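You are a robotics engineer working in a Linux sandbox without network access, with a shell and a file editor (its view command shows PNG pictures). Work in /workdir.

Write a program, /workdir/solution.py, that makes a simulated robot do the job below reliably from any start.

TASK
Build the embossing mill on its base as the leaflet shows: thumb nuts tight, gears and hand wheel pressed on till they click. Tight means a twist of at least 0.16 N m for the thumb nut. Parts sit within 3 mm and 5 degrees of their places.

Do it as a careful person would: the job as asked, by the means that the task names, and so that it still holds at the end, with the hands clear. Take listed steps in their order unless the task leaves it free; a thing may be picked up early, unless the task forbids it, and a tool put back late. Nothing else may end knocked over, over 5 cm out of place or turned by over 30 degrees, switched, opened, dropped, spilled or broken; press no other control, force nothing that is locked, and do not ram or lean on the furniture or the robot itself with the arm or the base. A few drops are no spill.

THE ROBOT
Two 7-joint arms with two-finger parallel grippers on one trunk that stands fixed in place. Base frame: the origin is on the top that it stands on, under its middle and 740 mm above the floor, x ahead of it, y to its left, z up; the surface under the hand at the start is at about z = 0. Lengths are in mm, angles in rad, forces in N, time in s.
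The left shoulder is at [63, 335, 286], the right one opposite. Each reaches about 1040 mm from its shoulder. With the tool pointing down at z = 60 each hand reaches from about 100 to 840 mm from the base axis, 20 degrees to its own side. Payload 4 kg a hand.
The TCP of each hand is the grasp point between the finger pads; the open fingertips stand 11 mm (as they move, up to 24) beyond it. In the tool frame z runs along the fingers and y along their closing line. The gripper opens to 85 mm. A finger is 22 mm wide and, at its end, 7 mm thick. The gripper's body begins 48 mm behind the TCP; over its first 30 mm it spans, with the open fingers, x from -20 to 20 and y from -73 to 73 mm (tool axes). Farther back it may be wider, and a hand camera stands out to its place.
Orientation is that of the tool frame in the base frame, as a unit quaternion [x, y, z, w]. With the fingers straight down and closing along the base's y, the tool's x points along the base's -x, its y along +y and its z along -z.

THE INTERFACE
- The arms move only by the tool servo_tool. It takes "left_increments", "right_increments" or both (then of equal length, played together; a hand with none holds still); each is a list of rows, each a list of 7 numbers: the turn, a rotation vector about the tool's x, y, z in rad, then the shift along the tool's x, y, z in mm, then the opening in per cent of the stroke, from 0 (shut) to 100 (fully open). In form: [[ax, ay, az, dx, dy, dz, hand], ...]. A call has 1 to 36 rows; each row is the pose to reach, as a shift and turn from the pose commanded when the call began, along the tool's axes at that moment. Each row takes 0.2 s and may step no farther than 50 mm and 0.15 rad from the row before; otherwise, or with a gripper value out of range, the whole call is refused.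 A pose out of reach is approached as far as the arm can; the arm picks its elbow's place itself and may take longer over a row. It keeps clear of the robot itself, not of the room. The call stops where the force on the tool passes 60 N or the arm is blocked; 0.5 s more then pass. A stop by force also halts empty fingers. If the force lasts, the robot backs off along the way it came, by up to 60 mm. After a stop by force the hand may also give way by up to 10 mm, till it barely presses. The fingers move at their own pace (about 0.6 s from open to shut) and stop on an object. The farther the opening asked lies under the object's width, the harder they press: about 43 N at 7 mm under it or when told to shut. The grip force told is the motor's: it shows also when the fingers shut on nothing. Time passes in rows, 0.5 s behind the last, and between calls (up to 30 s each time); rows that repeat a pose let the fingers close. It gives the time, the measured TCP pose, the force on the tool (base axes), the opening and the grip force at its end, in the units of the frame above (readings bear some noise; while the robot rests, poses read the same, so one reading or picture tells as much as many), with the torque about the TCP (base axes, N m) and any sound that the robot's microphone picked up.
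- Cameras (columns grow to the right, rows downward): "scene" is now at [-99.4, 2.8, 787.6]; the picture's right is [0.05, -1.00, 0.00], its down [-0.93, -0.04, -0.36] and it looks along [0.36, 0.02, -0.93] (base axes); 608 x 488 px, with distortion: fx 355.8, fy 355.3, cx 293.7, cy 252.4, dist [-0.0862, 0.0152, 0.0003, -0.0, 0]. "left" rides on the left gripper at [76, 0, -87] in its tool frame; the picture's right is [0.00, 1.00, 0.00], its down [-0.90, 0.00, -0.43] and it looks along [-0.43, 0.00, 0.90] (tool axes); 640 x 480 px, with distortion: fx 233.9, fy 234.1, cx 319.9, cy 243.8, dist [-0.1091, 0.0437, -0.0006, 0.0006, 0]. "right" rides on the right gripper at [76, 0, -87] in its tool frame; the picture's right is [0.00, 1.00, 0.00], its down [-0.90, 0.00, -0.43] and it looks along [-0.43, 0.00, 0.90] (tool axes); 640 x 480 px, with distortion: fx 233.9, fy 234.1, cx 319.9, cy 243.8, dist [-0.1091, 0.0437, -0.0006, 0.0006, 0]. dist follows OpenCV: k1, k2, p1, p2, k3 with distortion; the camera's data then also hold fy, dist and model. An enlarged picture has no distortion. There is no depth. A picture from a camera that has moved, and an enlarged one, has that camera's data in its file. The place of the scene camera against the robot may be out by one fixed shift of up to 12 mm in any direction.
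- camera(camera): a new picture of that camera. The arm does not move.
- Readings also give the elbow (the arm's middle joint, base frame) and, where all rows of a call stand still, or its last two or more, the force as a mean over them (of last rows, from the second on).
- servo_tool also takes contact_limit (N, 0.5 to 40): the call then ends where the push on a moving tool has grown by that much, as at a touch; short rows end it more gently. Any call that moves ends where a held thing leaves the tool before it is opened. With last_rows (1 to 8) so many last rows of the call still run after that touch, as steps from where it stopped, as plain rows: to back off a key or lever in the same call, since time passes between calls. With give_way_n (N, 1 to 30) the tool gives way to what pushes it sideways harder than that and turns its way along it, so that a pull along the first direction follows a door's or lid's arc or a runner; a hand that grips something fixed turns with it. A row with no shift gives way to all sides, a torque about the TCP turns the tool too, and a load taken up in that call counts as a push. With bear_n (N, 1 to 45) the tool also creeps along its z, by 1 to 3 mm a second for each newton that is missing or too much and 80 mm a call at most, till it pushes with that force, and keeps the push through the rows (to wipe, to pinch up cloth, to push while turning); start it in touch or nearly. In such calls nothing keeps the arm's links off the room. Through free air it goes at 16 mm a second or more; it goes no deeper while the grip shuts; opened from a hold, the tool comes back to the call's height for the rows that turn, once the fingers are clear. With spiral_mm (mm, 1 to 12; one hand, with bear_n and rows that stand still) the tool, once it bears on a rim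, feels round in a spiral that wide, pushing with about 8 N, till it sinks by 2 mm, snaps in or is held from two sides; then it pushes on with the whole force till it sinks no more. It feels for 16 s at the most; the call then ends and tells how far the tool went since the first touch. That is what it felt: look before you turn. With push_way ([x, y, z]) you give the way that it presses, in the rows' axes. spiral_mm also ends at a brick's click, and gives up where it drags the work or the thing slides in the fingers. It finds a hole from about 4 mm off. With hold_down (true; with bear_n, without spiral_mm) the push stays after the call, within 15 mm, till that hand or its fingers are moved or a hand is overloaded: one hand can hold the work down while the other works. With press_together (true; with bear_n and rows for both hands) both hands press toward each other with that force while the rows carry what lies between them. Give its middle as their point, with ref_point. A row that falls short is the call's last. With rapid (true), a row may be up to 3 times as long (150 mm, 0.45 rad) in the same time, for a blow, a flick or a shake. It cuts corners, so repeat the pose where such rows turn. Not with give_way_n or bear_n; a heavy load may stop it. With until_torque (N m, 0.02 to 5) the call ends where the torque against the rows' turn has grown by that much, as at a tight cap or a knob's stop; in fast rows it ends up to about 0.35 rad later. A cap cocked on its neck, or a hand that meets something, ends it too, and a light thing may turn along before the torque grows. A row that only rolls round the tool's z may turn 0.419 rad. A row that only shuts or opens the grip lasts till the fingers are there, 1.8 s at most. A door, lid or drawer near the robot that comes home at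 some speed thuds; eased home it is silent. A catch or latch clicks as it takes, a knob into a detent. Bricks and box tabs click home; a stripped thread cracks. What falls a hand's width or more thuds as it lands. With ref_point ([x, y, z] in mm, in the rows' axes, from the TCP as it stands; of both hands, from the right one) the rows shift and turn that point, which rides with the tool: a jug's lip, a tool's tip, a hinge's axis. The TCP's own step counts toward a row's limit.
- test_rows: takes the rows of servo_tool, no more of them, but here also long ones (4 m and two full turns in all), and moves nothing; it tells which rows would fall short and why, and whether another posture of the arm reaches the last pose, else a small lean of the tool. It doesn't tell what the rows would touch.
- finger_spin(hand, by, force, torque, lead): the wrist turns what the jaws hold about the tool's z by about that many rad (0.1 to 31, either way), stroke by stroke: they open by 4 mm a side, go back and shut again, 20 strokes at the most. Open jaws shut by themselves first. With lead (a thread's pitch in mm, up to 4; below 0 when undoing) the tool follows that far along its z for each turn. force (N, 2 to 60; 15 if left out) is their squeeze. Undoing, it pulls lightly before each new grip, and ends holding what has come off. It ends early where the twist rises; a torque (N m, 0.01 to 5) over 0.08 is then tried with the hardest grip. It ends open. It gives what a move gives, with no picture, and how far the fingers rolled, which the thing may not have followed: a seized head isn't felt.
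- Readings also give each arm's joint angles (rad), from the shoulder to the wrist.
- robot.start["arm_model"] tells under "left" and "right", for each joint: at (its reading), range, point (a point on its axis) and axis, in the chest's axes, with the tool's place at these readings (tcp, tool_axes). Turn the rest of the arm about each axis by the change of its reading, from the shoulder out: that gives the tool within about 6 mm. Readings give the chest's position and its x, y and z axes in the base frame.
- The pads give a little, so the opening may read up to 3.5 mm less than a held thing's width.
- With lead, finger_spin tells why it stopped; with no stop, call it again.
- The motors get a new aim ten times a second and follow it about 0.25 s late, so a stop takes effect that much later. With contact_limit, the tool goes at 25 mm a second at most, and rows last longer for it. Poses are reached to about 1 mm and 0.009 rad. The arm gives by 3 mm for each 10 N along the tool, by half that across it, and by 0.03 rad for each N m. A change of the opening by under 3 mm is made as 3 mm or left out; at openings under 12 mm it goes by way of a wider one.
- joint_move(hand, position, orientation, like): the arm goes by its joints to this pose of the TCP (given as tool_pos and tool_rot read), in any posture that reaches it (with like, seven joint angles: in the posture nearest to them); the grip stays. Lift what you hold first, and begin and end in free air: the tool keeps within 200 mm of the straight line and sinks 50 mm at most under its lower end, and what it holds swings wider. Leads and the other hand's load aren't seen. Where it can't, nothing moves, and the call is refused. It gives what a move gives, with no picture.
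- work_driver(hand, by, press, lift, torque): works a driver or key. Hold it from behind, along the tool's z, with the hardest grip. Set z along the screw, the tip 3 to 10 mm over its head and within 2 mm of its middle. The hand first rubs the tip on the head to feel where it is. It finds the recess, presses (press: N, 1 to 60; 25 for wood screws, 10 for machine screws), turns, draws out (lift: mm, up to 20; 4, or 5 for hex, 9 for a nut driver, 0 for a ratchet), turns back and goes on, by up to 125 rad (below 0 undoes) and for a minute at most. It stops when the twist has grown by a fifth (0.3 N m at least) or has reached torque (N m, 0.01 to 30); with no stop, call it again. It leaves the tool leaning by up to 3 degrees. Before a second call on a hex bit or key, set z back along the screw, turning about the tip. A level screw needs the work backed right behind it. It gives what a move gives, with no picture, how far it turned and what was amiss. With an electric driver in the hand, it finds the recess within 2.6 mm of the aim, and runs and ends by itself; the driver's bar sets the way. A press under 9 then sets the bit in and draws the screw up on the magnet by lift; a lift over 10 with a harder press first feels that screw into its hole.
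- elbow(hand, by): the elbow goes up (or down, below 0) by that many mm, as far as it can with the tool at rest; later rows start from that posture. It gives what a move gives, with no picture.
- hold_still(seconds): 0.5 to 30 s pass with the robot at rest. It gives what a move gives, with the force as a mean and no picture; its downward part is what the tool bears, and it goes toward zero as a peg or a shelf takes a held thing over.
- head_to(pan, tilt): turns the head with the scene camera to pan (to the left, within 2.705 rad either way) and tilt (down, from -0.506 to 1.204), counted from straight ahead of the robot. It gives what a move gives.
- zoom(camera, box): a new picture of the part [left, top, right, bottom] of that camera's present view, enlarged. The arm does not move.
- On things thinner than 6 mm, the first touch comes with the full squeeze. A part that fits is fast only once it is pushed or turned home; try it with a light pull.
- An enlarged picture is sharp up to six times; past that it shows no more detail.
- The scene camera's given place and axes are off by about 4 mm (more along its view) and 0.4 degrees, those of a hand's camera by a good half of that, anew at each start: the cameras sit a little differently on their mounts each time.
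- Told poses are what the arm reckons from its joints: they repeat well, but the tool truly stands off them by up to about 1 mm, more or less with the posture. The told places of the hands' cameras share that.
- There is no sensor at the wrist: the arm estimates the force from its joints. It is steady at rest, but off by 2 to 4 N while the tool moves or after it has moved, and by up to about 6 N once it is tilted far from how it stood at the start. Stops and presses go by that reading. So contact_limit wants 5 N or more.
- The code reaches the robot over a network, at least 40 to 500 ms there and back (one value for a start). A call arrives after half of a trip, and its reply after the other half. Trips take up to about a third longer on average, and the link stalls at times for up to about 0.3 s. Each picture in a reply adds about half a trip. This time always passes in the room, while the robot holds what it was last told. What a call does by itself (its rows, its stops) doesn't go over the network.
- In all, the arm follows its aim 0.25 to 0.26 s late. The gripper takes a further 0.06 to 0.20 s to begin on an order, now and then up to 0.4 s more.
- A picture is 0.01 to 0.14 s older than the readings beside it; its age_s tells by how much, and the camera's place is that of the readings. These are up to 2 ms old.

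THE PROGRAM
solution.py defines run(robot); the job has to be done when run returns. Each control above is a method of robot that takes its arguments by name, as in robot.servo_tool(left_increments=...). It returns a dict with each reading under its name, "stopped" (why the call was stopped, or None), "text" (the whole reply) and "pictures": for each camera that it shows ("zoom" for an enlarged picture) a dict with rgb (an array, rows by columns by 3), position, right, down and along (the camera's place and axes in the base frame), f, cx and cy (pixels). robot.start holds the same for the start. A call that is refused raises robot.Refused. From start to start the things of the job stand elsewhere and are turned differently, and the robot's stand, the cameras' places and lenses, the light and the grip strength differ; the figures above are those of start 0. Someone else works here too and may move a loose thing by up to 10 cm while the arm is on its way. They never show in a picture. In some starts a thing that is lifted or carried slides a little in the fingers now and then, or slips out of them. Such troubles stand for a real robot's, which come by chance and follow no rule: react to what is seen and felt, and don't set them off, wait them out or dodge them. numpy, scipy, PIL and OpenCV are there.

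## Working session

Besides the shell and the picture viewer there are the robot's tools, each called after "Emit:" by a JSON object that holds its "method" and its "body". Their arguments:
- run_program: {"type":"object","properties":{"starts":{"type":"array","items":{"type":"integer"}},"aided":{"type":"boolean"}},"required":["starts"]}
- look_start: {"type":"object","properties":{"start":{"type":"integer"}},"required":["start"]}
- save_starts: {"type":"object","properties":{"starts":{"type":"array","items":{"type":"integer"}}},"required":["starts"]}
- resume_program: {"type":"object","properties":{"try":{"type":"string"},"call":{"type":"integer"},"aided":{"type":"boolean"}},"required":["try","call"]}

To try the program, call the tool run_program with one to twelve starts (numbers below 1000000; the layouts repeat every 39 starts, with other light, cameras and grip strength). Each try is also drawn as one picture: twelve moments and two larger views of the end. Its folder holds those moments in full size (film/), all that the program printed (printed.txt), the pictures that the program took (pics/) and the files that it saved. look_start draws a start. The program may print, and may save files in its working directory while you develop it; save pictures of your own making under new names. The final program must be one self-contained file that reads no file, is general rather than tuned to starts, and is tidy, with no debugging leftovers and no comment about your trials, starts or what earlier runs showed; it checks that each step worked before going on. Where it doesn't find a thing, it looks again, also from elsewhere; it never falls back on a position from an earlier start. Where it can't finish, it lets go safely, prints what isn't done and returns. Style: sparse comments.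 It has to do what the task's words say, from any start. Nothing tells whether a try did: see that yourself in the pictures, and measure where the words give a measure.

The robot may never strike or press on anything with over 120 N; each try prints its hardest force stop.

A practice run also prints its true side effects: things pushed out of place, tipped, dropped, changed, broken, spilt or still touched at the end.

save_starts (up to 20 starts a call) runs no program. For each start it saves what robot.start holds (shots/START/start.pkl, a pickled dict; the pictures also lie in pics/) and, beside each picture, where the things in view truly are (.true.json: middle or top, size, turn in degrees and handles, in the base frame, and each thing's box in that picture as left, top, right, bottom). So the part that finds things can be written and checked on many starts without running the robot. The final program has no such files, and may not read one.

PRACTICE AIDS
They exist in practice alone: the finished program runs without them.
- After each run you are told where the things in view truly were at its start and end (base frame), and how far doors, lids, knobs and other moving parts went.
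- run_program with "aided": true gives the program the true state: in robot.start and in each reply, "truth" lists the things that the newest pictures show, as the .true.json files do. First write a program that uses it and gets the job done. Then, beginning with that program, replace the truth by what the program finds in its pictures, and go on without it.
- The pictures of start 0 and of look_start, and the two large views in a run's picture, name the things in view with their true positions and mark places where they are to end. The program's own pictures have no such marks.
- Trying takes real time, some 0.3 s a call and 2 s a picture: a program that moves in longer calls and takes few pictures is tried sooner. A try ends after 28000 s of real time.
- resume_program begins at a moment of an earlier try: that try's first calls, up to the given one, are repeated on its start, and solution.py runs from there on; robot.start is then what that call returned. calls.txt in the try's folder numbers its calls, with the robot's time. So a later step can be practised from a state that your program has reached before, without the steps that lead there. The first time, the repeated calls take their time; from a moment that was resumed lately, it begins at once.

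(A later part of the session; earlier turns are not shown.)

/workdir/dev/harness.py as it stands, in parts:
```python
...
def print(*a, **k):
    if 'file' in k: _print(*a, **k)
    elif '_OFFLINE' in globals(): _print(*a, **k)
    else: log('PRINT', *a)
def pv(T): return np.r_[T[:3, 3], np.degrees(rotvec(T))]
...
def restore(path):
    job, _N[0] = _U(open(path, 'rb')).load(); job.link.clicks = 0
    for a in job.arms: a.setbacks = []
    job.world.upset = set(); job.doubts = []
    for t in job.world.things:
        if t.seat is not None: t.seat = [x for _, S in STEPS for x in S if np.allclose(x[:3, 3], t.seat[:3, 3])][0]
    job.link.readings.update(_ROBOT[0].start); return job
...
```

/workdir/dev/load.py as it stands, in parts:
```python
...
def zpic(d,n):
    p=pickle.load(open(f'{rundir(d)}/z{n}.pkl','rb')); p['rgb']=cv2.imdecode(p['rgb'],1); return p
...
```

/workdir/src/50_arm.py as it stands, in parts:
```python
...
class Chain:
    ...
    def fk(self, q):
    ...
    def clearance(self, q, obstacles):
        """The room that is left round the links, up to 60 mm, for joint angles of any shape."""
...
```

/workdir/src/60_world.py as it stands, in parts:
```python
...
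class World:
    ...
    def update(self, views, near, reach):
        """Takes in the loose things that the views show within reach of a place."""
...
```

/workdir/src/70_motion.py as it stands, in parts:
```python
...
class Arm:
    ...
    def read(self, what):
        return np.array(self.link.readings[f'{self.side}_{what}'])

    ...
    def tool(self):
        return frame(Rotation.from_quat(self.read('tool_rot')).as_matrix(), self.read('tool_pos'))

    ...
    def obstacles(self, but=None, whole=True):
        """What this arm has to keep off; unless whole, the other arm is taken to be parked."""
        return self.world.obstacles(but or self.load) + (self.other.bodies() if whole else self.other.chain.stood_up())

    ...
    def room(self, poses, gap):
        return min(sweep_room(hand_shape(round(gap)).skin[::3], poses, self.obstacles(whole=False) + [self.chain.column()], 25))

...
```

```bash
cd /workdir && cat src/90_job.py; cat dev/harness.py; cat dev/build.sh; cat dev/s; cat dev/l
```

```text
# ---------------------------------------------------------------- the job

class Job:
    def __init__(self, robot):
        self.link = Link(robot)
        self.world = World(robot.start['head pan, tilt'][0])
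        self.head = Camera(self.link, 'scene')
        self.arms = left, right = [Arm(self.link, side, self.world) for side in ('left', 'right')]
        left.other, right.other = right, left
        self.fresh, self.doubts = [], []

    def overview(self, points=None, furnished=True):
        blockers = self.world.mast + [body for arm in self.arms for body in arm.bodies()]
        return self.head.view(points, blockers + (self.world.furniture + self.world.built) * furnished)

    def use(self, arm):
        arm.other.park()
        return arm

    def circle(self, arm, offset):
        """Pictures of the bare base from all round."""
        mill = self.world.mill
        bearing = np.arctan2(*(mill[:3, 3] - arm.chain.shoulder)[1::-1]) + pi
        way = 1 if (arm.q[6] * arm.chain.sign[6] > 0) else -1
        for yaw, tilt, distance in ((-2.3, 0, 330), (-0.8, 0.3, 270), (0.8, -0.2, 290), (2.3, 0.15, 260)):
            try:
                arm.travel(arm.viewpoint(carry(mill, 40 * Z), upright(bearing + way * yaw + offset, tilt), distance))
            except Trouble:
                continue
            yield arm.look(carry(mill, BASE.shape.corners * 1.1), mill=False)

    def calibrate(self, arm):
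        """Fits the hand camera's true seat, and the base, to that hand's pictures."""
        views = []
        for offset in (0.0, 0.4, -0.4):
            views += self.circle(arm, offset)
            found = hand_eye(views, self.world.mill)
            if found:
                arm.camera.correction, self.world.mill = found
                for view in views:
                    view.pose = view.told @ arm.camera.correction
                return views
        raise Trouble(f'the base does not fit the pictures of the {arm.side} hand')

    def prepare(self):
        world = self.world
        whole = self.overview(furnished=False)
        world.mill = world.find_base(whole)
        close = self.overview(carry(world.mill, BASE.shape.corners * 1.3), False)
        world.mill = seen = fit_pose([close], BASE.shape, world.mill, [4, 4, 4, 0.005, 0.005, 0.02], [4, 3, 2, 1.5])
        world.face_triangle([close])
        world.find_room(whole)
        for arm in reversed(self.arms):
            world.face_triangle(self.calibrate(self.use(arm)))
        self.arms[0].park()
        seen = min((seen @ T for T in HALF_TURN), key=lambda T: norm(rotvec(inv(T) @ world.mill)))
        self.head.correction = inv(close.told) @ world.mill @ inv(seen) @ close.told
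        world.find_room(self.overview(furnished=False))
        self.survey()
        rollers = [t.pose for t in world.things if t.kind in (PLAIN_ROLLER, PATTERNED_ROLLER)]
        if len(rollers) == 2 and norm(rollers[0][:3, 3] - rollers[1][:3, 3]) < 90:
            middle = (rollers[0][:2, 3] + rollers[1][:2, 3]) / 2
            world.furniture.append((CRADLE, frame(rollers[0][:3, :3], (*middle, 0))))

    def survey(self):
        world = self.world
        (front, right), (back, left) = world.bench
        patches = [carry(world.mill, (x, y, 0)) for x in spaced(front, back, 400) for y in spaced(right, left, 400)]
        views = [self.overview(round_about(p, 270)) for p in patches]
        world.update(views, world.mill[:3, 3], 1000)
        return views

    def inspect(self, arm, place, radius):
        view = arm.look(round_about(place, radius))
        self.fresh = self.world.update([view], place, radius)
        return view

    def confirm(self, arm, thing):
        """Looks for a thing from where the hand is: at its place, then round about and lying otherwise."""
        self.inspect(arm, thing.middle, 120)
        if not any(t.kind is thing.kind and t.score > 1.15 and norm(t.middle - thing.middle) < 25 for t in self.fresh):
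            self.world.upset.add(thing.kind)
            self.inspect(arm, thing.middle, 230)
        self.world.forget(thing)

    def revisit(self, thing):
        arm = self.peer(thing.middle)
        self.world.forget(thing)
        if arm:
            self.confirm(arm, thing)

    def cheapest(self, things, thorough, *target, **options):
        best = None
        for arm, thing in itertools.product(sorted(self.arms, key=lambda a: a.parked), sorted(things, key=lambda t: t not in self.fresh)):
            # Parts close to the mill go first, since they get harder to reach as it grows.
            aside = np.clip(distances(thing.points, self.world.built[:1], 50).min(), 10, 50) / 25
            extra = 0.6 * arm.parked + 1.2 * (arm.parked or thing not in self.fresh) + 2 * max(1.3 - thing.score, 0) + aside
            plan = Planner(arm, thing, thorough).plan(*target, bound=best.cost - extra if best else np.inf, **options)
            best = plan._replace(cost=plan.cost + extra) if plan else best
        return best

    def clearings(self, thing):
        """Two open places on the bench, handy for the arms, as frames turned all round."""
        spots = np.array([(x, y, 10) for x in range(150, 560, 25) for y in range(-500, 501, 25)], float)
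        spots = spots[self.world.over_bench(spots, 90)]
        room = distances(spots, self.world.obstacles(thing), 200) - thing.kind.shape.radius
        shoulders = np.array([norm(spots[:, :2] - arm.chain.shoulder[:2], axis=1) for arm in self.arms])
        cost = np.maximum(70 - room, 0) / 10 + np.maximum(280 - shoulders.min(0), 0) / 20 + norm(spots - thing.middle, axis=1) / 300
        first = spots[cost.argmin()]
        second = spots[np.argmin(cost + 100 * (norm(spots - first, axis=1) < 150))]
        return [shift(*spot[:2], 0) @ T for spot in (first, second) for T in rolls(Z, 8)]

    def choose(self, kind, seats):
        """A plan that brings a part of this kind to one of the seats or, failing that, to a better place on the bench."""
        things, places = self.world.known(kind), [self.world.mill @ s for s in seats]
        for thorough in (False, True):
            plan = self.cheapest(things, thorough, places, kind.twins, kind.entry, kind.drop, centred=kind is NUT)
            if plan:
                return plan, min(seats, key=lambda s: norm(self.world.mill @ s - plan.seat))
        for thing in things:
            now = kind.rest_of(thing.pose)
            for rest, thorough in itertools.product(sorted({0, min(now, 1), now}), (False, True)):
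                plan = self.cheapest([thing], thorough, self.clearings(thing), [kind.rests[rest] @ T for T in kind.twins], 20, 0)
                if plan:
                    return plan, None
        return None, None

    def search(self, kind):
        """Looks for a missing part from the head, then with the hands: first where the head cannot see, then everywhere."""
        world = self.world
        world.upset.add(kind)
        for arm in self.arms:
            arm.park()
        spots = world.spots(35, 30)
        spots = spots[distances(spots, world.furniture + world.mast + [a.chain.column() for a in self.arms] + world.built[:1], 20) > 15]
        shown = np.any([view.shows(spots) for view in self.survey()], 0)
        near = norm(spots[:, None] - spots, axis=2)
        for unseen in ((near[~shown] < 45).any(0), np.ones(len(spots), bool)):
            while unseen.any() and not world.known(kind):
                worth = (near[:, unseen] < 130).sum(1) * unseen * np.exp(-(norm(spots - world.mill[:3, 3], axis=1) / 400) ** 2)
                best = worth.argmax()
                arm = self.peer(spots[best])
                if arm:
                    unseen &= ~(self.inspect(arm, spots[best], 230).shows(spots) & (near[best] < 170))
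                unseen &= near[best] > 60
        if not world.known(kind):
            raise Hopeless(f'no {kind.name} is to be found')

    def peer(self, place):
        """Brings a hand's camera to where it sees the place; returns that arm, if there is one."""
        blockers = self.world.mast + self.world.furniture + self.world.built + [arm.chain.column() for arm in self.arms]
        around, found = round_about(place, 35), []
        for arm, tilt, yaw in itertools.product(self.arms, (0, -0.3, -0.6), spaced(-pi, pi, 0.7)):
            pose = arm.viewpoint(place, upright(yaw, tilt), 320)
            costs = arm.options(pose, [], arm.obstacles(whole=False))[1]
            eye = carry(pose, arm.camera.mount[:3, 3])
            hidden = np.any([shape.hides(carry(inv(T), around), carry(inv(T), eye), 0) for shape, T in blockers], 0).mean()
            if len(costs) and hidden < 0.7 and arm.room([shift(0, 0, h) @ pose for h in range(0, 120, 30)], 85) > 20:
                found.append((costs.min() + 4 * hidden - tilt + 0.6 * arm.parked + 0.15 * angle(arm.tool, pose), arm, pose))
        for _, arm, pose in sorted(found, key=lambda f: f[0])[:5]:
            try:
                self.use(arm).travel(pose, opening=85)
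                return arm
            except Trouble:
                continue

    def approach(self, kind, seats):
        """Brings a hand over a part and looks at it from close by; returns the plan for it, and its seat."""
        self.fresh = []
        for _ in range(10):
            if not self.world.known(kind):
                self.search(kind)
            plan, seat = self.choose(kind, seats)
            if plan is None:
                doubtful = [t for t in self.world.known(kind) if t not in self.fresh]
                if not doubtful:
                    raise Hopeless(f'no hand can take the {kind.name}')
                self.revisit(doubtful[0])
                continue
            arm, above = plan.arm, shift(0, 0, LOOK_HEIGHT) @ plan.pick
            if plan.thing in self.fresh and apart(arm.tool, above) < 50 and angle(arm.tool, above) < 0.4:
                return plan, seat
            try:
                self.use(arm).travel(above, [plan.pick], plan.opening)
            except Trouble as trouble:
                print(f'{trouble}; trying another way')
                arm.setbacks.append(plan.pick)
                continue
            self.confirm(arm, plan.thing)
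        raise Trouble(f'the {kind.name} cannot be approached')

    def take(self, plan):
        arm, thing, pick = plan.arm, plan.thing, plan.pick
        above = shift(0, 0, LOOK_HEIGHT) @ pick
        over = thing.kind.height(thing.pose) + 8 - carry(pick, hand_shape(round(plan.opening)).corners)[:, 2].min()
        aside = apart(arm.tool, above) > 4 or angle(arm.tool, above) > 0.05
        arm.straight(*[above] * bool(aside), shift(0, 0, over) @ pick, opening=plan.opening)
        if not arm.straight(pick, contact_limit=9):
            raise Trouble(f'something is in the way of the fingers at the {thing.kind.name}')
        arm.grip(max(plan.grasp.width - 11, 0))
        if abs(arm.gap - plan.grasp.width + 1) > 3.5:
            raise Trouble(f'the fingers did not close on the {thing.kind.name}')
        arm.load, arm.held = thing, inv(plan.grasp.pose)
        if arm.sight_load() < 0.4 and not arm.setbacks:
            arm.load = None
            raise Trouble(f'the {thing.kind.name} is not where the fingers expected it')

    def set_down(self, plan):
        arm, place = plan.arm, plan.seat @ plan.twin
        arm.travel(shift(0, 0, 30) @ place @ inv(arm.held), [place @ inv(arm.held)])
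        arm.sight_load()
        arm.straight(shift(0, 0, 10) @ place @ inv(arm.held))
        arm.straight(shift(0, 0, -1.5) @ place @ inv(arm.held), step=2, contact_limit=6)
        arm.let_go(70 * Z)

    def unload(self, arm):
        """Puts what the hand holds back on the bench."""
        thing = arm.load
        if thing.points[:, 2].min() < 10 and thing.overlap(self.world.built) < 0:
            return arm.let_go(70 * Z)
        arm.sight_load()
        grasp, planner = Grasp(0, inv(arm.held), arm.gap, False), Planner(arm, thing)
        for rest in sorted(thing.kind.rests, key=lambda rest: -rest[2, :3] @ thing.pose[2, :3] - (rest is thing.kind.rests[0])):
            cost, *where = planner.placing(grasp, self.clearings(thing), [rest @ T for T in thing.kind.twins[:4]], 20, 6)
            if cost < np.inf:
                return self.set_down(Plan(cost, arm, thing, grasp, None, None, *where))
        raise Trouble(f'there is no place to put the {thing.kind.name} down')

    def recover(self, plan):
        """Frees the hand after a mishap and looks where the part now is."""
        arm, thing = plan.arm, plan.thing
        self.world.upset.add(thing.kind)
        if arm.load:
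            self.unload(arm)
        elif arm.room([arm.tool], arm.gap) < TRAVEL_ROOM or arm.tool[2, 3] < 90:
            arm.grip(max(arm.opening, plan.opening))
            arm.straight(shift(0, 0, 70) @ arm.tool, contact_limit=20)
        thing.pose = shift(0, 0, 15 - thing.middle[2]) @ thing.pose
        self.revisit(thing)

    def fit(self, kind, seats):
        """Brings one part of the kind onto one of the seats; tells whether it was found to sit right."""
        plan = None
        for arm in self.arms:
            arm.setbacks = []
        for _ in range(16):
            try:
                if plan:
                    self.recover(plan)
                    plan = None
                plan, seat = self.approach(kind, seats)
                self.take(plan)
                if seat is not None:
                    return FITTINGS.get(kind, Fitting)(plan, seat).run()
                self.set_down(plan)
                plan = None
            except Trouble as trouble:
                print(f'{trouble}; trying again')
                if plan and plan.thing.seat is not None:
                    return False
                if plan and not isinstance(trouble, Slipped):
                    plan.arm.setbacks.append(plan.seat @ plan.twin @ plan.grasp.pose if plan.arm.load else plan.pick)
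        raise Hopeless(f'the {kind.name} could not be fitted')

    def open_seats(self, seats):
        return [s for s in seats if not any(t.seat is s for t in self.world.things)]

    def build(self):
        self.prepare()
        for kind, seats in STEPS:
            for _ in seats:
                if not self.fit(kind, self.open_seats(seats)):
                    self.doubts.append(kind.name)

    def clear_hands(self):
        for arm in self.arms:
            try:
                if arm.load:
                    self.unload(arm)
                arm.park()
            except Trouble as trouble:
                print(trouble)


def run(robot):
    job = Job(robot)
    try:
        job.build()
    except (Trouble, Hopeless) as trouble:
        print(f'Stopped: {trouble}.')
    job.clear_hands()
    missing = [f'{len(job.open_seats(seats))} x {kind.name}' for kind, seats in STEPS if job.open_seats(seats)]
    for heading, names in (('Not fitted', missing), ('Not found to be fully home', job.doubts)):
        if names:
            print(f'{heading}: {", ".join(names)}.')
    if not missing and not job.doubts:
        print('The mill is built.')


# ======== dev harness
import pickle, time, os, traceback, sys
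np.set_printoptions(precision=2, suppress=True, linewidth=200)
_LOG = sys.stdout if '_OFFLINE' in globals() else open('log.txt', 'w'); _N = [0]; _T0 = time.time(); _S = [0.0]; _ROBOT = [None]; _CMD = {}
def log(*a):
    print(f'[{_N[0]} {_S[0]:.0f}s r{time.time()-_T0:.0f}]', *a, file=_LOG, flush=True)
_print = print
def print(*a, **k):
    if 'file' in k: _print(*a, **k)
    elif '_OFFLINE' in globals(): _print(*a, **k)
    else: log('PRINT', *a)
def pv(T): return np.r_[T[:3, 3], np.degrees(rotvec(T))]
_call = Link.__call__
def _logged(self, control, **arguments):
    try: r = _call(self, control, **arguments)
    except Trouble as e: log('REFUSED', e); raise
    _N[0] += 1; _S[0] = r.get('time_s', _S[0])
    if control == 'zoom':
        p = dict(r['pictures']['zoom']); p['rgb'] = cv2.imencode('.jpg', p['rgb'], [1, 97])[1]; p['readings'] = {k: v for k, v in self.readings.items() if k not in ('pictures', 'text', 'arm_model')}
        pickle.dump(p, open(f'z{_N[0]}.pkl', 'wb')); log('zoom', arguments['camera'], arguments['box'])
    else:
        h = arguments.get('hand') or ('left' if 'left_increments' in arguments else 'right')
        n = len(arguments.get(h + '_increments', ()))
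        R = self.readings
        M = frame(Rotation.from_quat(R[h + '_tool_rot']).as_matrix(), R[h + '_tool_pos'])
        if n and not r['stopped'] and h in _CMD and 'bear_n' not in arguments: row = arguments[h + '_increments'][-1]; _CMD[h] = _CMD[h] @ shift(row[3:6]) @ turn(row[:3])
        else: _CMD[h] = M
        err = np.r_[(M - _CMD[h])[:3, 3], np.degrees(rotvec(M @ inv(_CMD[h])))].round(1)
        log(control, h, n, {k: v for k, v in arguments.items() if 'increments' not in k and k not in ('hand', 'position', 'orientation')}, R[h + '_tool_pos'], 'gap', R[h + '_finger_gap'], 'F', R[h + '_wrist_force'], 'err', err, 'STOP ' + r['stopped'] if r['stopped'] else '', ('HEARD ' + str(r['heard'])) if r.get('heard') else '')
        if control not in ('servo_tool',) or r['stopped'] or set(arguments) - {h + '_increments', 'contact_limit'} or 'click' in r['text'] or 'thud' in r['text']: log('   text:', ' | '.join(l for l in r['text'].split('\n') if not l.startswith(('left_', 'right_', 'chest', 'head', 'time_s'))))
    return r
Link.__call__ = _logged
class _P(pickle.Pickler):
    def persistent_id(self, o):
        if o is _ROBOT[0]: return '@robot'
        if isinstance(o, np.ndarray):
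            for i, (_, seats) in enumerate(STEPS):
                for j, x in enumerate(seats):
                    if x is o: return f'STEPS[{i}][1][{j}]'
        if isinstance(o, (type, Kind, Shape)):
            for k, v in globals().items():
                if v is o: return k
class _U(pickle.Unpickler):
    def persistent_load(self, k): return _ROBOT[0] if k == '@robot' else eval(k)
def save(job, name):
    job.link.readings.pop('pictures', None)
    _P(open(name + '.ck', 'wb')).dump((job, _N[0])); log('CKPT', name, 'call', _N[0])
def restore(path):
    job, _N[0] = _U(open(path, 'rb')).load(); job.link.clicks = 0
    for a in job.arms: a.setbacks = []
    job.world.upset = set(); job.doubts = []
    for t in job.world.things:
        if t.seat is not None: t.seat = [x for _, S in STEPS for x in S if np.allclose(x[:3, 3], t.seat[:3, 3])][0]
    job.link.readings.update(_ROBOT[0].start); return job
_update = World.update
def _upd(self, views, near, reach, *a, **k):
    seen = _update(self, views, near, reach, *a, **k)
    log('update', len(self.loose), [(t.kind.name, *t.middle.round(1).tolist(), round(float(np.degrees(rotvec(t.pose)[2]))), round(float(t.score), 2)) for t in seen])
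    return seen
World.update = _upd

def _wrap(cls, name, fmt):
    f = getattr(cls, name)
    def g(self, *a, **k):
        t = time.time(); r = f(self, *a, **k); log(name, fmt(self, r, *a, **k), f'({time.time()-t:.1f}s)'); return r
    setattr(cls, name, g)
_wrap(Job, 'choose', lambda s, r, *a: r[0] and (r[0].thing.kind.name, r[0].arm.side, round(float(r[0].cost), 2), 'grasp', pv(r[0].grasp.pose), 'tilt', round(float(np.degrees(np.arccos(np.clip(-(r[0].thing.pose @ r[0].grasp.pose)[2, 2], -1, 1))))), 'open', r[0].opening, 'rel', round(float(r[0].release), 1), 'RELOCATE' if r[1] is None else r[1][:3, 3]))
_sl = Arm.sight_load
def _sl2(arm):
    h = arm.held; r = _sl(arm); c = arm.load.kind.shape.mid
    log('sight_load', r if r is None else np.round(r, 2), 'moved', carry(arm.held, c) - carry(h, c), np.degrees(rotvec(arm.held @ inv(h))), 'at', carry(arm.held, c)); return r
Arm.sight_load = _sl2
_wrap(Fitting, 'sight_seat', lambda s, r, *a: (pv(inv(s.world.mill @ s.seat) @ s.place), 'part', pv(inv(s.place) @ s.arm.tool @ s.arm.held @ inv(s.plan.twin))))
_wrap(Fitting, 'advance', lambda s, r, *a: (r, a, 'part', pv(inv(s.place) @ s.arm.tool @ s.arm.held @ inv(s.plan.twin))))
_wrap(Fitting, 'offset', lambda s, r: (s.kind.name, round(float(r[0]), 2), pv(r[1])))
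_pr = Arm.press
def _pr2(arm, *a, **k):
    r = _pr(arm, *a, **k); log('pressed', round(float(r), 2), 'moment', arm.read('moment')); return r
Arm.press = _pr2
if os.path.exists('/workdir/dev/hook.py') and '_OFFLINE' not in globals(): exec(open('/workdir/dev/hook.py').read())
#!/bin/bash
cd /workdir
if [ -z "$1" ]; then cat src/*.py > solution.py; else cat src/*.py dev/harness.py dev/main_$1.py > solution.py; fi
python3 -m py_compile solution.py && wc -l solution.py
#!/usr/bin/env python3
# per-step summary: dev/s RUN [width]
import sys,glob,re
W=int(sys.argv[2]) if len(sys.argv)>2 else 400
for d in sorted(glob.glob('/workdir/runs/'+sys.argv[1]+('' if '_' in sys.argv[1] else '*'))):
    print('##',d.split('/')[-1]); cur=[]; name=''
    def flush():
        if cur: print(' ',(name+': '+' '.join(cur))[:W])
    for l in open(d+'/log.txt'):
        m=re.match(r'\[(\d+) (\d+)s r(\d+)\] (.*)',l)
        if not m:
            if re.match(r'\S*(Error|Hopeless|Trouble)',l): cur.append('!!'+l.strip()[-70:])
            continue
        n,t=m[1],m[4]
        if t.startswith('====='): flush(); cur=[]; name=f'{t[6:14]}@{n}'
        elif t.startswith('PRINT'): cur.append(f'[{n} '+re.sub(r'the |; trying.*|feed table |side cheek |thumb nut |\w+ bearing |pressure pad ','',t[6:])[:40]+']')
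        elif 'RELOCATE' in t and (not cur or cur[-1]!='RELOC'): cur.append('RELOC')
        elif t.startswith('sight_load'):
            v=[float(x) for x in re.findall(r'-?\d+\.\d*',t)]
            if v[0]<0.55 or max(abs(v[1]),abs(v[3]),abs(v[5]))>4: cur.append(f'SL{n}({v[0]} {v[1]:.0f},{v[3]:.0f},{v[5]:.0f}d)')
        elif t.startswith('offset'):
            v=[float(x) for x in re.findall(r'-?\d+\.\d*',t)]
            if v[0]<0.5 or max(abs(v[1]),abs(v[2]),abs(v[3]+.8),abs(v[4])/1.5,abs(v[5])/1.5)>1.8: cur.append(f'OFF{n}{v[:6]}')
        elif 'spiral_mm' in t: cur.append('sp')
        elif t.startswith('RESULT False'): cur.append('FALSE')
        elif 'thud' in t and 'HEARD' in t: cur.append(f'thud{n}')
    flush()
#!/bin/bash
# usage: dev/l RUN [tail n] [width]
d=$(ls -d /workdir/runs/$1* | tail -1)
grep -v '] zoom' $d/log.txt | sed -e 's/np.float64//g; s/array//g; s/  */ /g' | sed -e "s/[a-z]* joints allow[^|]*|//; s/the force on the tool changed.*/CONTACT/; s/servo_tool/sv/; s/contact_limit/cl/" | grep -v "text: *stopped in row [0-9]* ([a-z]* hand): CONTACT" | cut -c1-${3:-210} | tail -${2:-1000}
```

```bash
cd /workdir && cat dev/main_steps.py; cat dev/load.py; ls runs/027_start4 | head -50 | tr '\n' ' '; dev/l 027_start4 45 260
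```

```text
def run(robot):
    _ROBOT[0] = robot
    cfg = eval(open('/workdir/dev/cfg.txt').read())
    try:
        if cfg.get('from'): job = restore('/workdir/runs/' + cfg['from'] + '.ck')
        else:
            job = Job(robot); job.prepare(); save(job, 'prepared')
            log('mill', pv(job.world.mill), 'bench', job.world.bench.ravel(), 'corr', [pv(c.correction) for c in (job.arms[0].camera, job.arms[1].camera, job.head)])
        n = 0
        for kind, seats in STEPS:
            for k in range(len(seats)):
                n += 1
                if n > cfg.get('upto', 20): return
                if n in cfg.get('skip', ()) or len(job.open_seats(seats)) < len(seats) - k: continue
                log('=====', n, kind.name)
                log('RESULT', job.fit(kind, job.open_seats(seats))); save(job, f'p{n}')
        job.clear_hands(); log('DONE'); _print('DONE', _T0, time.time())
    except Exception:
        log(traceback.format_exc()); _print('EXC', traceback.format_exc()[-150:], _T0, time.time())
import sys,pickle,glob,time,json
for f in sorted(glob.glob('/workdir/src/*.py')): exec(compile(open(f).read(),f,'exec'))
sys.path.insert(0,'/workdir/dev'); from mont import mont
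np.set_printoptions(precision=2,suppress=True,linewidth=160)
def L(n,d='runs/007_start5'): return pickle.load(open(f'/workdir/{d}/{n}.pkl','rb'))
def draw(v,items,k=1.0,others=()):
    im=cv2.resize(v.image[:,:,::-1].astype(np.uint8),None,fx=k,fy=k,interpolation=cv2.INTER_CUBIC)
    for shape,T in items:
        e=shape.outline(carry(inv(T),v.eye)); W=carry(T,e[:,:3]); W=W[v.shows(W,others)]
        for u in v.project(W): cv2.circle(im,tuple((((u+.5)*k-.5)*8).astype(int)),6,(0,0,255) ,-1,cv2.LINE_AA,3)
    return im
def fakezoom(p,box=None):
    H,W=p['rgb'].shape[:2]; box=np.array(box if box is not None else (0,0,W,H),float)
    K=np.array([[p['f'],0,p['cx']],[0,p['fy'],p['cy']],[0,0,1]]); k=W/(box[2]-box[0])
    K2=np.array([[p['f']*k,0,(p['cx']-box[0])*k],[0,p['f']*k,(p['cy']-box[1])*k],[0,0,1]])
    m=cv2.initUndistortRectifyMap(K,np.array(p['dist']),None,K2,(W,int((box[3]-box[1])*k)),cv2.CV_32FC1)
    q={n:p[n] for n in('position','right','down','along')}; q.update(f=K2[0,0],cx=K2[0,2],cy=K2[1,2],rgb=cv2.remap(p['rgb'],*m,cv2.INTER_CUBIC))
    return q
PAL=dict(plate=(200,255,255),bench=(200,150,100),white=(255,255,255),grey=(150,150,150),steel=(120,120,120),black=(0,0,0),green=(0,200,0),red=(0,0,255),brass=(0,120,160),yellow=(0,255,255),blue=(255,0,0),pink=(255,0,255))
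def classes(c):
    n=list(c.fits)[:-1]; i=np.argmax([c.fits[k] for k in n],0); return np.array([PAL[k] for k in n],np.uint8)[i]

_OFFLINE=1
exec(open('/workdir/dev/harness.py').read())
class _R:
    start={}
    class Refused(Exception): pass
_ROBOT[0]=_R()
def rundir(s): return s if '/' in str(s) else sorted(glob.glob(f'/workdir/runs/*_start{s}'))[-1]
def zpic(d,n):
    p=pickle.load(open(f'{rundir(d)}/z{n}.pkl','rb')); p['rgb']=cv2.imdecode(p['rgb'],1); return p
def zview(job,d,n,cam,mill=True):
    p=zpic(d,n); job.link.readings.update(p['readings']); w=job.world
    c=job.head if cam=='scene' else [a for a in job.arms if a.side==cam][0].camera
    return View(p,c.correction,w.mast+[b for a in job.arms for b in a.bodies()]+(w.furniture+w.built)*mill)
calls.txt film film.png log.txt p1.ck p10.ck p11.ck p12.ck p13.ck p14.ck p15.ck p16.ck p17.ck p18.ck p19.ck p2.ck p20.ck p3.ck p4.ck p5.ck p6.ck p7.ck p8.ck p9.ck pics prepared.ck printed.txt solution.py z1.pkl z100.pkl z105.pkl z107.pkl z11.pkl z111.pkl z113.pkl z114.pkl z120.pkl z123.pkl z127.pkl z129.pkl z130.pkl z136.pkl z138.pkl z14.pkl z142.pkl z144.pkl z145.pkl z150.pkl z153.pkl z157.pkl [353 1430s r2382] sv right 3 {'bear_n': 24, 'push_way': ([0.18, 0. , 0.98])} [298.8, -107.8, 46.7] gap 16.3 F [-3.2, -22.8, 3.3] err [ 0. 0. 0. 0. 0. -0.] 
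[353 1430s r2382] text: right joints allow a turn about the tool's z of: [0.349, -5.76]
[353 1430s r2382] pressed 4.3 moment [ 0.37 -0.31 0.35]
[354 1431s r2391] sv right 3 {'bear_n': 35, 'push_way': ([0.17, 0. , 0.98])} [298.9, -106.6, 47.0] gap 16.6 F [-4.4, -32.6, 5.4] err [ 0. 0. 0. -0. 0. -0.] HEARD snap
[354 1431s r2391] text:  heard: snap
[354 1431s r2391] pressed 1.2 moment [ 0.51 -0.31 0.47]
[355 1432s r2397] sv right 2 {} [297.9, -124.0, 47.0] gap 15.9 F [0.3, 1.2, -0.4] err [-1.1 13.6 0. -0.2 0.1 0.1] 
[356 1433s r2398] sv right 2 {'cl': 20} [299.6, -138.2, 47.1] gap 15.9 F [-0.8, 1.7, -0.7] err [-0.4 13. 0.2 -0.4 0.1 0.1] 
[357 1433s r2399] offset ('blue gear', 0.89, ([ 0.47, 0.85, -1.83, 0.05, -0.16, -0.17])) (0.8s)
[357 1433s r2399] RESULT True
[357 1433s r2399] CKPT p19 call 357
[357 1433s r2399] ===== 20 hand wheel
[357 1433s r2406] choose ('hand wheel', 'right', 4.79, 'grasp', ([ -2.31, -0. , 24.04, -0. , 143.01, 0. ]), 'tilt', 37, 'open', 72, 'rel', 0.0, ([ 0., -95., 54.])) (7.3s)
[358 1445s r2424] sv right 36 {} [37.8, -201.5, 106.0] gap 72.5 F [0.0, 1.0, 0.2] err [-0.6 14.2 -1.4 -0.1 -0.1 0.1] 
[359 1449s r2427] sv right 14 {} [39.3, -225.1, 109.7] gap 72.5 F [0.8, -0.8, 0.5] err [-1.3 14.3 -0.7 -0.2 -0.4 -0.2] 
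[360 1449s r2429] update 2 [('hand wheel', 38.4, -225.0, 20.5, -99, 1.62)]
[360 1449s r2435] choose ('hand wheel', 'right', 3.45, 'grasp', ([ -2.22, 0.6 , 24.03, 18.69, 141.97, -6.25]), 'tilt', 37, 'open', 72, 'rel', 0.0, ([ 0., -95., 54.])) (6.1s)
[361 1453s r2439] sv right 4 {} [39.4, -223.1, 45.4] gap 72.5 F [0.2, -1.9, -0.8] err [-0.8 14.1 -1. -0.2 -0.2 -0.2] 
[362 1454s r2440] sv right 1 {'cl': 9} [38.9, -223.0, 24.7] gap 72.5 F [0.1, 0.3, 0.0] err [-1.2 14.1 -0.8 -0.2 0.1 -0.1] 
[363 1455s r2442] sv right 1 {'cl': 40} [39.1, -222.8, 24.6] gap 54.0 F [-0.2, -0.3, -0.4] err [-1. 14.3 -0.9 -0.2 -0.3 -0.1] 
[364 1455s r2443] sight_load 0.84 moved [-0.19 -0.52 0.28] [ 0.32 -0.08 0.17] at [ 0.52 -0.56 4.79]
[365 1464s r2465] sv right 34 {} [300.1, -146.0, 55.0] gap 54.0 F [-0.3, 1.5, -1.7] err [-0.8 13.4 -0.3 -0.3 -0.2 -0.1] 
[366 1464s r2466] sight_load 0.83 moved [-0.41 0.32 0.88] [-0.14 0.04 -0.14] at [ 0.11 -0.24 5.67]
[367 1464s r2468] sight_seat (([ 1.24, 0.12, 0.32, 0.02, -0.07, -0.03]), 'part', ([-1.32, -1.59, 35.69, -0.12, 0.07, 0.06])) (1.8s)
[368 1466s r2471] sv right 3 {} [301.6, -133.6, 57.1] gap 54.0 F [-0.2, 1.2, -1.6] err [-0.5 13.1 0.2 0.1 -0.2 -0.2] 
[369 1468s r2483] sv right 7 {'cl': 8} [301.1, -110.2, 56.3] gap 54.0 F [0.4, 0.6, -0.8] err [-0.7 13.2 -0. -0. -0.3 -0.1] 
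[369 1468s r2483] advance (True, (0, 5, 4, 8), 'part', ([-0.25, -0.27, -0.11, -0.12, 0.07, 0.06])) (11.1s)
[370 1469s r2490] sv right 1 {'cl': 40} [301.1, -110.4, 56.2] gap 60.7 F [0.3, 0.5, -0.4] err [-0.7 13. -0.1 0. -0.4 -0.1] 
[371 1470s r2491] sv right 2 {} [301.4, -145.9, 56.2] gap 60.7 F [-0.2, 3.2, -1.3] err [-0.5 13.6 -0.1 0. -0.3 -0.2] 
[372 1471s r2493] sv right 2 {} [302.5, -164.3, 56.3] gap 60.7 F [-1.4, 0.5, -0.7] err [-3. 16.4 -0.1 0.1 -0.2 0.5] 
[373 1472s r2495] sv right 1 {'cl': 40} [303.1, -165.0, 56.3] gap 24.1 F [-1.2, 0.5, -0.6] err [-2.4 15.7 -0.1 0.1 -0.1 0.6] 
[374 1474s r2498] sv right 7 {'cl': 7} [307.0, -133.4, 55.9] gap 24.1 F [0.1, 0.9, -1.4] err [-0.7 13.4 -0.3 -0.2 -0.3 -0.4] 
[375 1475s r2509] sv right 3 {'bear_n': 24, 'push_way': ([ 0.59, -0.02, 0.8 ])} [307.2, -125.9, 55.8] gap 24.4 F [-1.9, -20.3, 0.9] err [ 0. 0. 0. 0. 0. -0.] 
[375 1475s r2509] text:  hardest press of base, trunk or arm so far: 42 N
[375 1475s r2509] pressed 7.5 moment [ 0.41 -0.09 0.62]
[376 1476s r2525] sv right 3 {'bear_n': 35, 'push_way': ([ 0.6 , -0.02, 0.8 ])} [307.3, -124.7, 56.1] gap 24.8 F [-4.6, -35.0, 2.1] err [ 0. 0. 0. -0. 0. 0.] HEARD snap
[376 1476s r2525] text:  heard: snap | hardest press of base, trunk or arm so far: 42 N
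[376 1476s r2525] pressed 1.2 moment [ 0.46 -0.06 0.84]
[377 1477s r2535] sv right 2 {} [306.2, -152.5, 56.4] gap 24.1 F [0.1, 0.8, -0.9] err [-1.2 14.6 0.3 0.3 -0. -0.6] 
[378 1479s r2537] sv right 2 {'cl': 20} [305.4, -164.7, 55.4] gap 24.1 F [-0.5, 1.1, -1.1] err [-3.3 17. -0.5 0.6 -0. -0.1] 
[379 1479s r2538] offset ('hand wheel', 0.76, ([-0.04, -0.17, -3.89, 0.18, -0.14, 0.1 ])) (1.3s)
[379 1479s r2538] RESULT True
[379 1479s r2538] CKPT p20 call 379
[380 1485s r2545] sv right 26 {} [526.4, -328.4, 796.5] gap 24.1 F [2.6, -1.7, 1.6] err [-2.9 9.1 -0.4 0.4 -0. -0.7] 
[380 1485s r2545] DONE
```

```bash
cd /workdir && cat dev/dry.py; cat dev/sl.py; cat dev/zs.py; cat dev/ed.py
```

```text
# kinematic dry run of the whole job on a layout
exec(open('/workdir/dev/feas.py').read().split("if __name__")[0])
import io, random
VERB='-v' in sys.argv
if not VERB: _LOG=io.StringIO()
_pp=print
def print(*a,**k):
    if 'trying' in str(a[0]) and 'file' not in k: NOTES.append(str(a[0]).split(';')[0][4:])
    else: _pp(*a,**k)
NOTES=[]
class Fake:
    class Refused(Exception): pass
    def __init__(s,job): s.job=job; s.rows=0; s.notes=[]; s.width=None
    def out(s,arm,q,gap=None,stopped=None):
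        T=arm.chain.fk(q)[0][0]; r={f'{arm.side}_joint angles':q.tolist(),f'{arm.side}_tool_pos':T[:3,3].round(2).tolist(),f'{arm.side}_tool_rot':Rotation.from_matrix(T[:3,:3]).as_quat().tolist(),'stopped':stopped,'text':'','time_s':s.rows*0.2}
        if gap is not None: r[f'{arm.side}_finger_gap']=round(gap,1)
        return r
    def servo_tool(s,left_increments=None,right_increments=None,**o):
        arm=s.job.arms[left_increments is None]; rows=np.array(left_increments or right_increments); q=arm.q[None]; T0=arm.tool; stopped=None; track=[]
        for r in rows:
            G=T0@frame(Rotation.from_rotvec(r[:3]).as_matrix(),r[3:6]); A=arm.chain.fk(q)[0][0]
            for t in (0.5,1):
                q,miss=arm.chain.reach(q,between(A,G,t))
            if (q>arm.chain.hi).any() or (q<arm.chain.lo).any() or miss[0]>3: stopped='limit'; q=np.clip(q,arm.chain.lo,arm.chain.hi); s.notes.append('LIMIT'); break
            track.append(q[0]); s.rows+=1
        s.rows+=3
        if track:
            c=arm.chain.clearance(np.array(track),arm.obstacles()).min()
            if c<3: s.notes.append(f'link{c:.0f}')
        gap=rows[-1,6]*0.85
        if s.width and gap<s.width-3 and (arm.load is not None or len(rows)==1): gap=s.width
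        return s.out(arm,q[0],gap,stopped)
    def joint_move(s,hand,position,orientation,like):
        arm=s.job.arms[hand=='right']; s.notes.append('JM'); return s.out(arm,np.array(like))
    def finger_spin(s,hand,**k):
        arm=s.job.arms[hand=='right']; return s.out(arm,arm.q,38,'twist')
    def elbow(s,hand,by):
        arm=s.job.arms[hand=='right']; q=arm.q[None]; T=arm.tool; s.rows+=8; s.notes.append('e')
        for _ in range(60):
            _,P,A=arm.chain.fk(q); J=np.c_[np.cross(A[0],T[:3,3]-P[0])/300,A[0]].T; n=np.linalg.svd(J)[2][-1]*0.04
            c=[arm.chain.reach(q+k*n,T)[0] for k in (1,-1)]; z=[arm.chain.fk(x)[1][0,3,2] for x in c]; k=int(np.argmax(z))
            if z[k]<P[0,3,2]+0.05 or not arm.chain.within(c[k])[0]: break
            q=c[k]
        return s.out(arm,q[0])
Arm.look=lambda *a,**k:None
LOST=[]
_fg=World.forget
def _fg2(w,t):
    if t in w.things: LOST.append(t)
    _fg(w,t)
World.forget=_fg2
def _insp(self,arm,place,radius=120):
    w=self.world; old=[t for t in w.loose+LOST if norm((t.middle-place)[:2])<radius]; self.fresh=[copy.copy(t) for t in old]
    LOST[:]=[t for t in LOST if t not in old]; w.things=[t for t in w.things if t not in old]+self.fresh
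    for t in self.fresh: t.score=1.5; t.pose=shift(0,0,(t.kind.rests[t.kind.rest_of(t.pose)]@np.r_[t.kind.shape.mid,1])[2]-t.middle[2])@t.pose
    return self.fresh
def _srch(self,kind):
    for a in self.arms: a.park()
    self.world.things+=LOST; LOST.clear(); NOTES.append('search')
Job.search=_srch
Clicking.pushes=lambda s:[]
Job.inspect=_insp; Arm.sight_load=lambda s:0.8; Fitting.sight_seat=lambda s:None; Fitting.offset=lambda s:(0.8,np.eye(4))
exec(open('/workdir/dev/dry_patch.py').read())
_ch=Job.choose
def _ch2(self,*a):
    r=_ch(self,*a); self.link.robot.width=r[0] and r[0].grasp.width; self.lastplan=r; return r
Job.choose=_ch2
def dry(s,prep=None):
    LOST.clear(); job=fake(s); w=job.world; f=job.link.robot=Fake(job); out=[]; T0=time.time()
    for t in w.things: t.score=1.3
    for a in job.arms: a.parked=False
    try:
        for arm in reversed(job.arms): job.use(arm); n=len(list(job.circle(arm,0))); out.append(f'c{n}')
        job.arms[0].park()
    except Trouble as e: out.append(f'**prep {e}**')
    out+=f.notes; f.notes=[]
    if prep: prep(job)
    for kind,seats in STEPS:
        for _ in seats:
            t0=time.time(); r0=f.rows; n=[0]; sd=job.set_down
            def sd2(p): n[0]+=1; Job.set_down(job,p)
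            job.set_down=sd2
            try:
                job.fit(kind,job.open_seats(seats)); p=job.lastplan[0]; tilt=np.degrees(np.arccos(np.clip(-(p.seat@p.twin@p.grasp.pose)[2,2],-1,1)))
                out.append(f'{kind.name.split()[0][:4]}:{p.arm.side[0]}'+(f't{tilt:.0f}' if tilt>1 else '')+(f'r{p.release:.0f}' if p.release else '')+'+'*n[0])
            except (Trouble,Hopeless) as e:
                w.things+=LOST; LOST.clear(); th=[t for t in w.loose if t.kind is kind][0]; out.append(f'**{kind.name}{"(made)"*hasattr(th,"made")} {th.middle[:2].round()} {e}**')
                if VERB: traceback.print_exc()
                th.seat=job.open_seats(seats)[0]; th.pose=w.mill@th.seat
                for a in job.arms: a.load=None
            f.notes+=NOTES; NOTES.clear()
            if f.notes: out[-1]+='['+','.join(f.notes)+']'; f.notes=[]
            if time.time()-t0>8: out[-1]+=f'({time.time()-t0:.0f}s)'
    print(s,f'{time.time()-T0:.0f}s {f.rows*0.2:.0f}sim',' '.join(out),flush=True)
if __name__=='__main__':
    for s in [int(a) for a in sys.argv[1:] if a[0]!='-']: dry(s)
# replay sight_load on saved zooms: dev/sl.py RUN[:n,n..] ...
exec(open('/workdir/dev/load.py').read())
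import re
KINDS={k.name:k for k,_ in STEPS}
def cases(run,only=None):
    d=sorted(glob.glob('/workdir/runs/'+run+'*'))[-1]; ck='prepared'; plan=None
    for l in open(d+'/log.txt'):
        m=re.search(r'CKPT (\w+)',l)
        if m: ck=m[1]
        m=re.search(r"choose \('([a-z ]+)', '(\w+)'.*?'grasp', array\((\[.*?\])\)",l)
        if m: plan=m[1],m[2],np.array(eval(m[3]))
        if '] sight_load' in l:
            n=int(l[1:].split()[0])
            if only and n not in only: continue
            job=restore(f'{d}/{ck}.ck'); arm=[a for a in job.arms if a.side==plan[1]][0]; p=zpic(d,n); job.link.readings.update(p['readings'])
            kind=KINDS[plan[0]]; g=shift(plan[2][:3])@turn(np.radians(plan[2][3:])); arm.held=inv(g); arm.load=Thing(kind,arm.tool@arm.held)
            yield d,n,job,arm,p,l
if __name__=='__main__':
    ims=[]
    for a in sys.argv[1:]:
        run,_,ns=a.partition(':')
        for d,n,job,arm,p,l in cases(run,ns and [int(x) for x in ns.split(',')]):
            V=[]
            def view(points=None,blockers=(),carrier=None): V.append(View(p,arm.camera.correction,blockers)); return V[-1]
            arm.camera.view=view; _N[0]=n; t=time.time(); r=arm.sight_load()
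            im=draw(V[0],[arm.load.body],1); cv2.putText(im,f'{run} {n} {r:.2f} {time.time()-t:.1f}s',(5,22),0,.7,(0,0,255),2); ims.append(im)
    cv2.imwrite('/workdir/view/a.jpg',mont(ims[:9],3),[1,90])
# dev/zs.py RUN COLS n n n : montage of zoom pictures
import sys,pickle,cv2,glob
sys.path.insert(0,'/workdir/dev')
from mont import mont
d=sorted(glob.glob('/workdir/runs/'+sys.argv[1]+'*'))[-1]; ims=[]
for n in sys.argv[3:]:
    im=cv2.imdecode(pickle.load(open(f'{d}/z{n}.pkl','rb'))['rgb'],1)[:,:,::-1].copy(); im=cv2.resize(im,(480,360),interpolation=cv2.INTER_AREA) if len(sys.argv)>7 else im; cv2.putText(im,n,(5,22),0,.7,(0,0,255),2); ims.append(im)
cv2.imwrite('/workdir/view/a.jpg',mont(ims,int(sys.argv[2])),[1,90])
def sub(f,a,b,n=1):
    f='/workdir/src/'+f if '/' not in f else f
    s=open(f).read(); assert s.count(a)>=1,(f,a); assert n==0 or s.count(a)==1,('many',f,a); open(f,'w').write(s.replace(a,b))
def between(f,a,b,new):
    f='/workdir/src/'+f if '/' not in f else f
    s=open(f).read(); i=s.index(a); j=s.index(b,i+1) if b else len(s); open(f,'w').write(s[:i]+new+s[j:])
```

```bash
cd /workdir && cat > /tmp/h.py <<'E'
exec(open('/workdir/dev/load.py').read())
for run,ck,n in (('027_start4','p19',379),('027_start5','p19',None)):
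    d='/workdir/runs/'+run
    job=restore(f'{d}/{ck}.ck')
    if n is None: n=max(int(f.split('/z')[-1][:-4]) for f in glob.glob(d+'/z*.pkl'))
    p=zpic(d,n); job.link.readings.update(p['readings'])
    arm=job.arms[1]; print(n,arm.q,pv(arm.tool),arm.tool[:3,:3]); P=arm.chain.fk(arm.q)[1][0]; print(P); print('bench',job.world.bench,pv(job.world.mill))
    print(arm.chain.clearance(arm.q,arm.obstacles()), arm.chain.lo,arm.chain.hi)
    print(arm.room([arm.tool],24))
E
python3 /tmp/h.py; dev/l 027_start5 22 240
```

```text
379 [-0.55  1.12 -0.47  2.02 -0.5   0.92  1.81] [ 305.4  -164.7    55.4   -96.61  -63.77   -6.71] [[ 0.56  0.71 -0.43]
 [ 0.61 -0.    0.79]
 [ 0.56 -0.7  -0.43]]
[[  60.23 -329.98  157.7 ]
 [  57.37 -334.52  286.  ]
 [ 215.26 -439.15  377.84]
 [ 378.4  -532.83  472.27]
 [ 418.22 -449.83  285.14]
 [ 437.56 -410.27  188.85]
 [ 366.23 -277.01  116.9 ]]
bench [[-349.38 -599.55]
 [ 453.8   603.06]] [297.13   9.56  -0.    -0.04   0.03   0.18]
6.600210747749941 [-3.05 -2.2  -3.05  0.03 -3.05 -2.04 -3.05] [3.05 2.2  3.05 2.53 3.05 2.04 3.05]
19.794181464455413
369 [-0.65  1.24 -0.14  2.19 -0.76  1.05  2.37] [ 252.5  -194.7    58.1   -91.58  -47.91  -18.26] [[ 0.7   0.67 -0.25]
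 [ 0.33  0.    0.94]
 [ 0.63 -0.74 -0.22]]
[[  60.   -329.8   157.4 ]
 [  56.75 -334.12  285.7 ]
 [ 211.42 -459.14  354.86]
 [ 373.42 -573.76  424.89]
 [ 345.45 -513.9   227.08]
 [ 329.64 -486.07  126.06]
 [ 287.88 -328.24   89.08]]
bench [[-349.58 -600.34]
 [ 452.35  601.61]] [249.34 -40.12   0.07  -0.02   0.     0.04]
16.437971504658776 [-3.05 -2.2  -3.05  0.03 -3.05 -2.04 -3.05] [3.05 2.2  3.05 2.53 3.05 2.04 3.05]
-2.322620647737356
[369 1476s r2457] sight_seat (([-1.06, -0.12, 0.63, -0.01, 0.11, -0.06]), 'part', ([-0.04, 0.35, 36.38, 0.13, -0.61, -0.82])) (2.2s)
[370 1478s r2461] sv right 3 {} [253.0, -181.6, 57.6] gap 55.3 F [1.1, 0.2, 4.6] err [-0.7 8. -0.5 0.6 -0.1 0.2] 
[371 1480s r2482] sv right 7 {'cl': 8} [252.3, -158.6, 57.8] gap 55.3 F [0.4, -0.3, 3.4] err [-1.1 7.6 -0.3 0.7 -0.2 0. ] 
[371 1480s r2482] advance (True, (0, 5, 4, 8), 'part', ([-0.26, -0.03, 0.31, 0.03, -0.15, 0.13])) (21.7s)
[372 1481s r2493] sv right 1 {'cl': 40} [252.4, -158.7, 57.8] gap 62.5 F [0.5, -0.2, 4.0] err [-1. 7.5 -0.3 0.7 -0.2 0. ] 
[373 1482s r2494] sv right 2 {} [252.2, -194.0, 58.3] gap 62.5 F [-0.1, 0.1, 3.5] err [-1.2 7.9 -0.2 0.6 -0.2 -0.2] 
[374 1484s r2496] sv right 2 {} [248.9, -219.2, 53.4] gap 62.5 F [1.2, 0.7, 4.8] err [ 0.5 6.7 0.4 0.2 -0.7 0.1] 
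[375 1485s r2497] sv right 1 {'cl': 40} [247.2, -217.5, 52.7] gap 16.0 F [1.1, -0.5, 5.1] err [-1.2 8.4 -0.3 0.4 -0.1 0.3] 
[376 1487s r2501] sv right 8 {'cl': 7} [247.7, -182.3, 52.4] gap 16.0 F [0.7, -0.5, 4.8] err [-0.7 8.1 -0.1 0.5 0. 0. ] 
[377 1488s r2509] sv right 3 {'bear_n': 24, 'push_way': ([0.33, 0. , 0.94])} [248.2, -176.7, 52.2] gap 16.7 F [-2.1, -22.8, 8.4] err [0. 0. 0. 0. 0. 0.] 
[377 1488s r2509] text: right joints allow a turn about the tool's z of: [6.109, -2.618]
[377 1488s r2509] pressed 5.6 moment [-0.49 -0.17 0.34]
[378 1490s r2527] sv right 3 {'bear_n': 35, 'push_way': ([0.33, 0. , 0.94])} [248.3, -176.0, 52.5] gap 13.7 F [-4.4, -32.5, 10.4] err [ 0. 0. 0. -0. -0. 0.] HEARD snap
[378 1490s r2527] text:  heard: snap
[378 1490s r2527] pressed 0.7 moment [-0.42 -0.11 0.26]
[379 1491s r2537] sv right 2 {} [246.2, -191.5, 52.0] gap 16.0 F [2.2, -0.5, 4.5] err [ 0. 0. 0. 0. 0. -0.] STOP stopped in row 2 (right hand): the arm was blocked (upper arm on something outside); the commanded pose is now the measured one
[379 1491s r2537] text:  the right upper arm leant on something, up to 23 N | stops so far: 1 | stopped in row 2 (right hand): the arm was blocked (upper arm on something outside); the commanded pose is now the measured one
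[379 1491s r2537] PRINT the right arm fell short: stopped in row 2 (right hand): the arm was blocked (upper arm on something outside); the commanded pose is now the measured one; trying again
[379 1491s r2537] RESULT False
[379 1491s r2537] CKPT p20 call 379
[380 1497s r2549] sv right 29 {} [524.2, -331.2, 794.3] gap 16.0 F [2.5, -3.9, 0.1] err [-0.7 -2.8 -0.2 0.3 0.2 0.2] 
[380 1497s r2549] DONE
```

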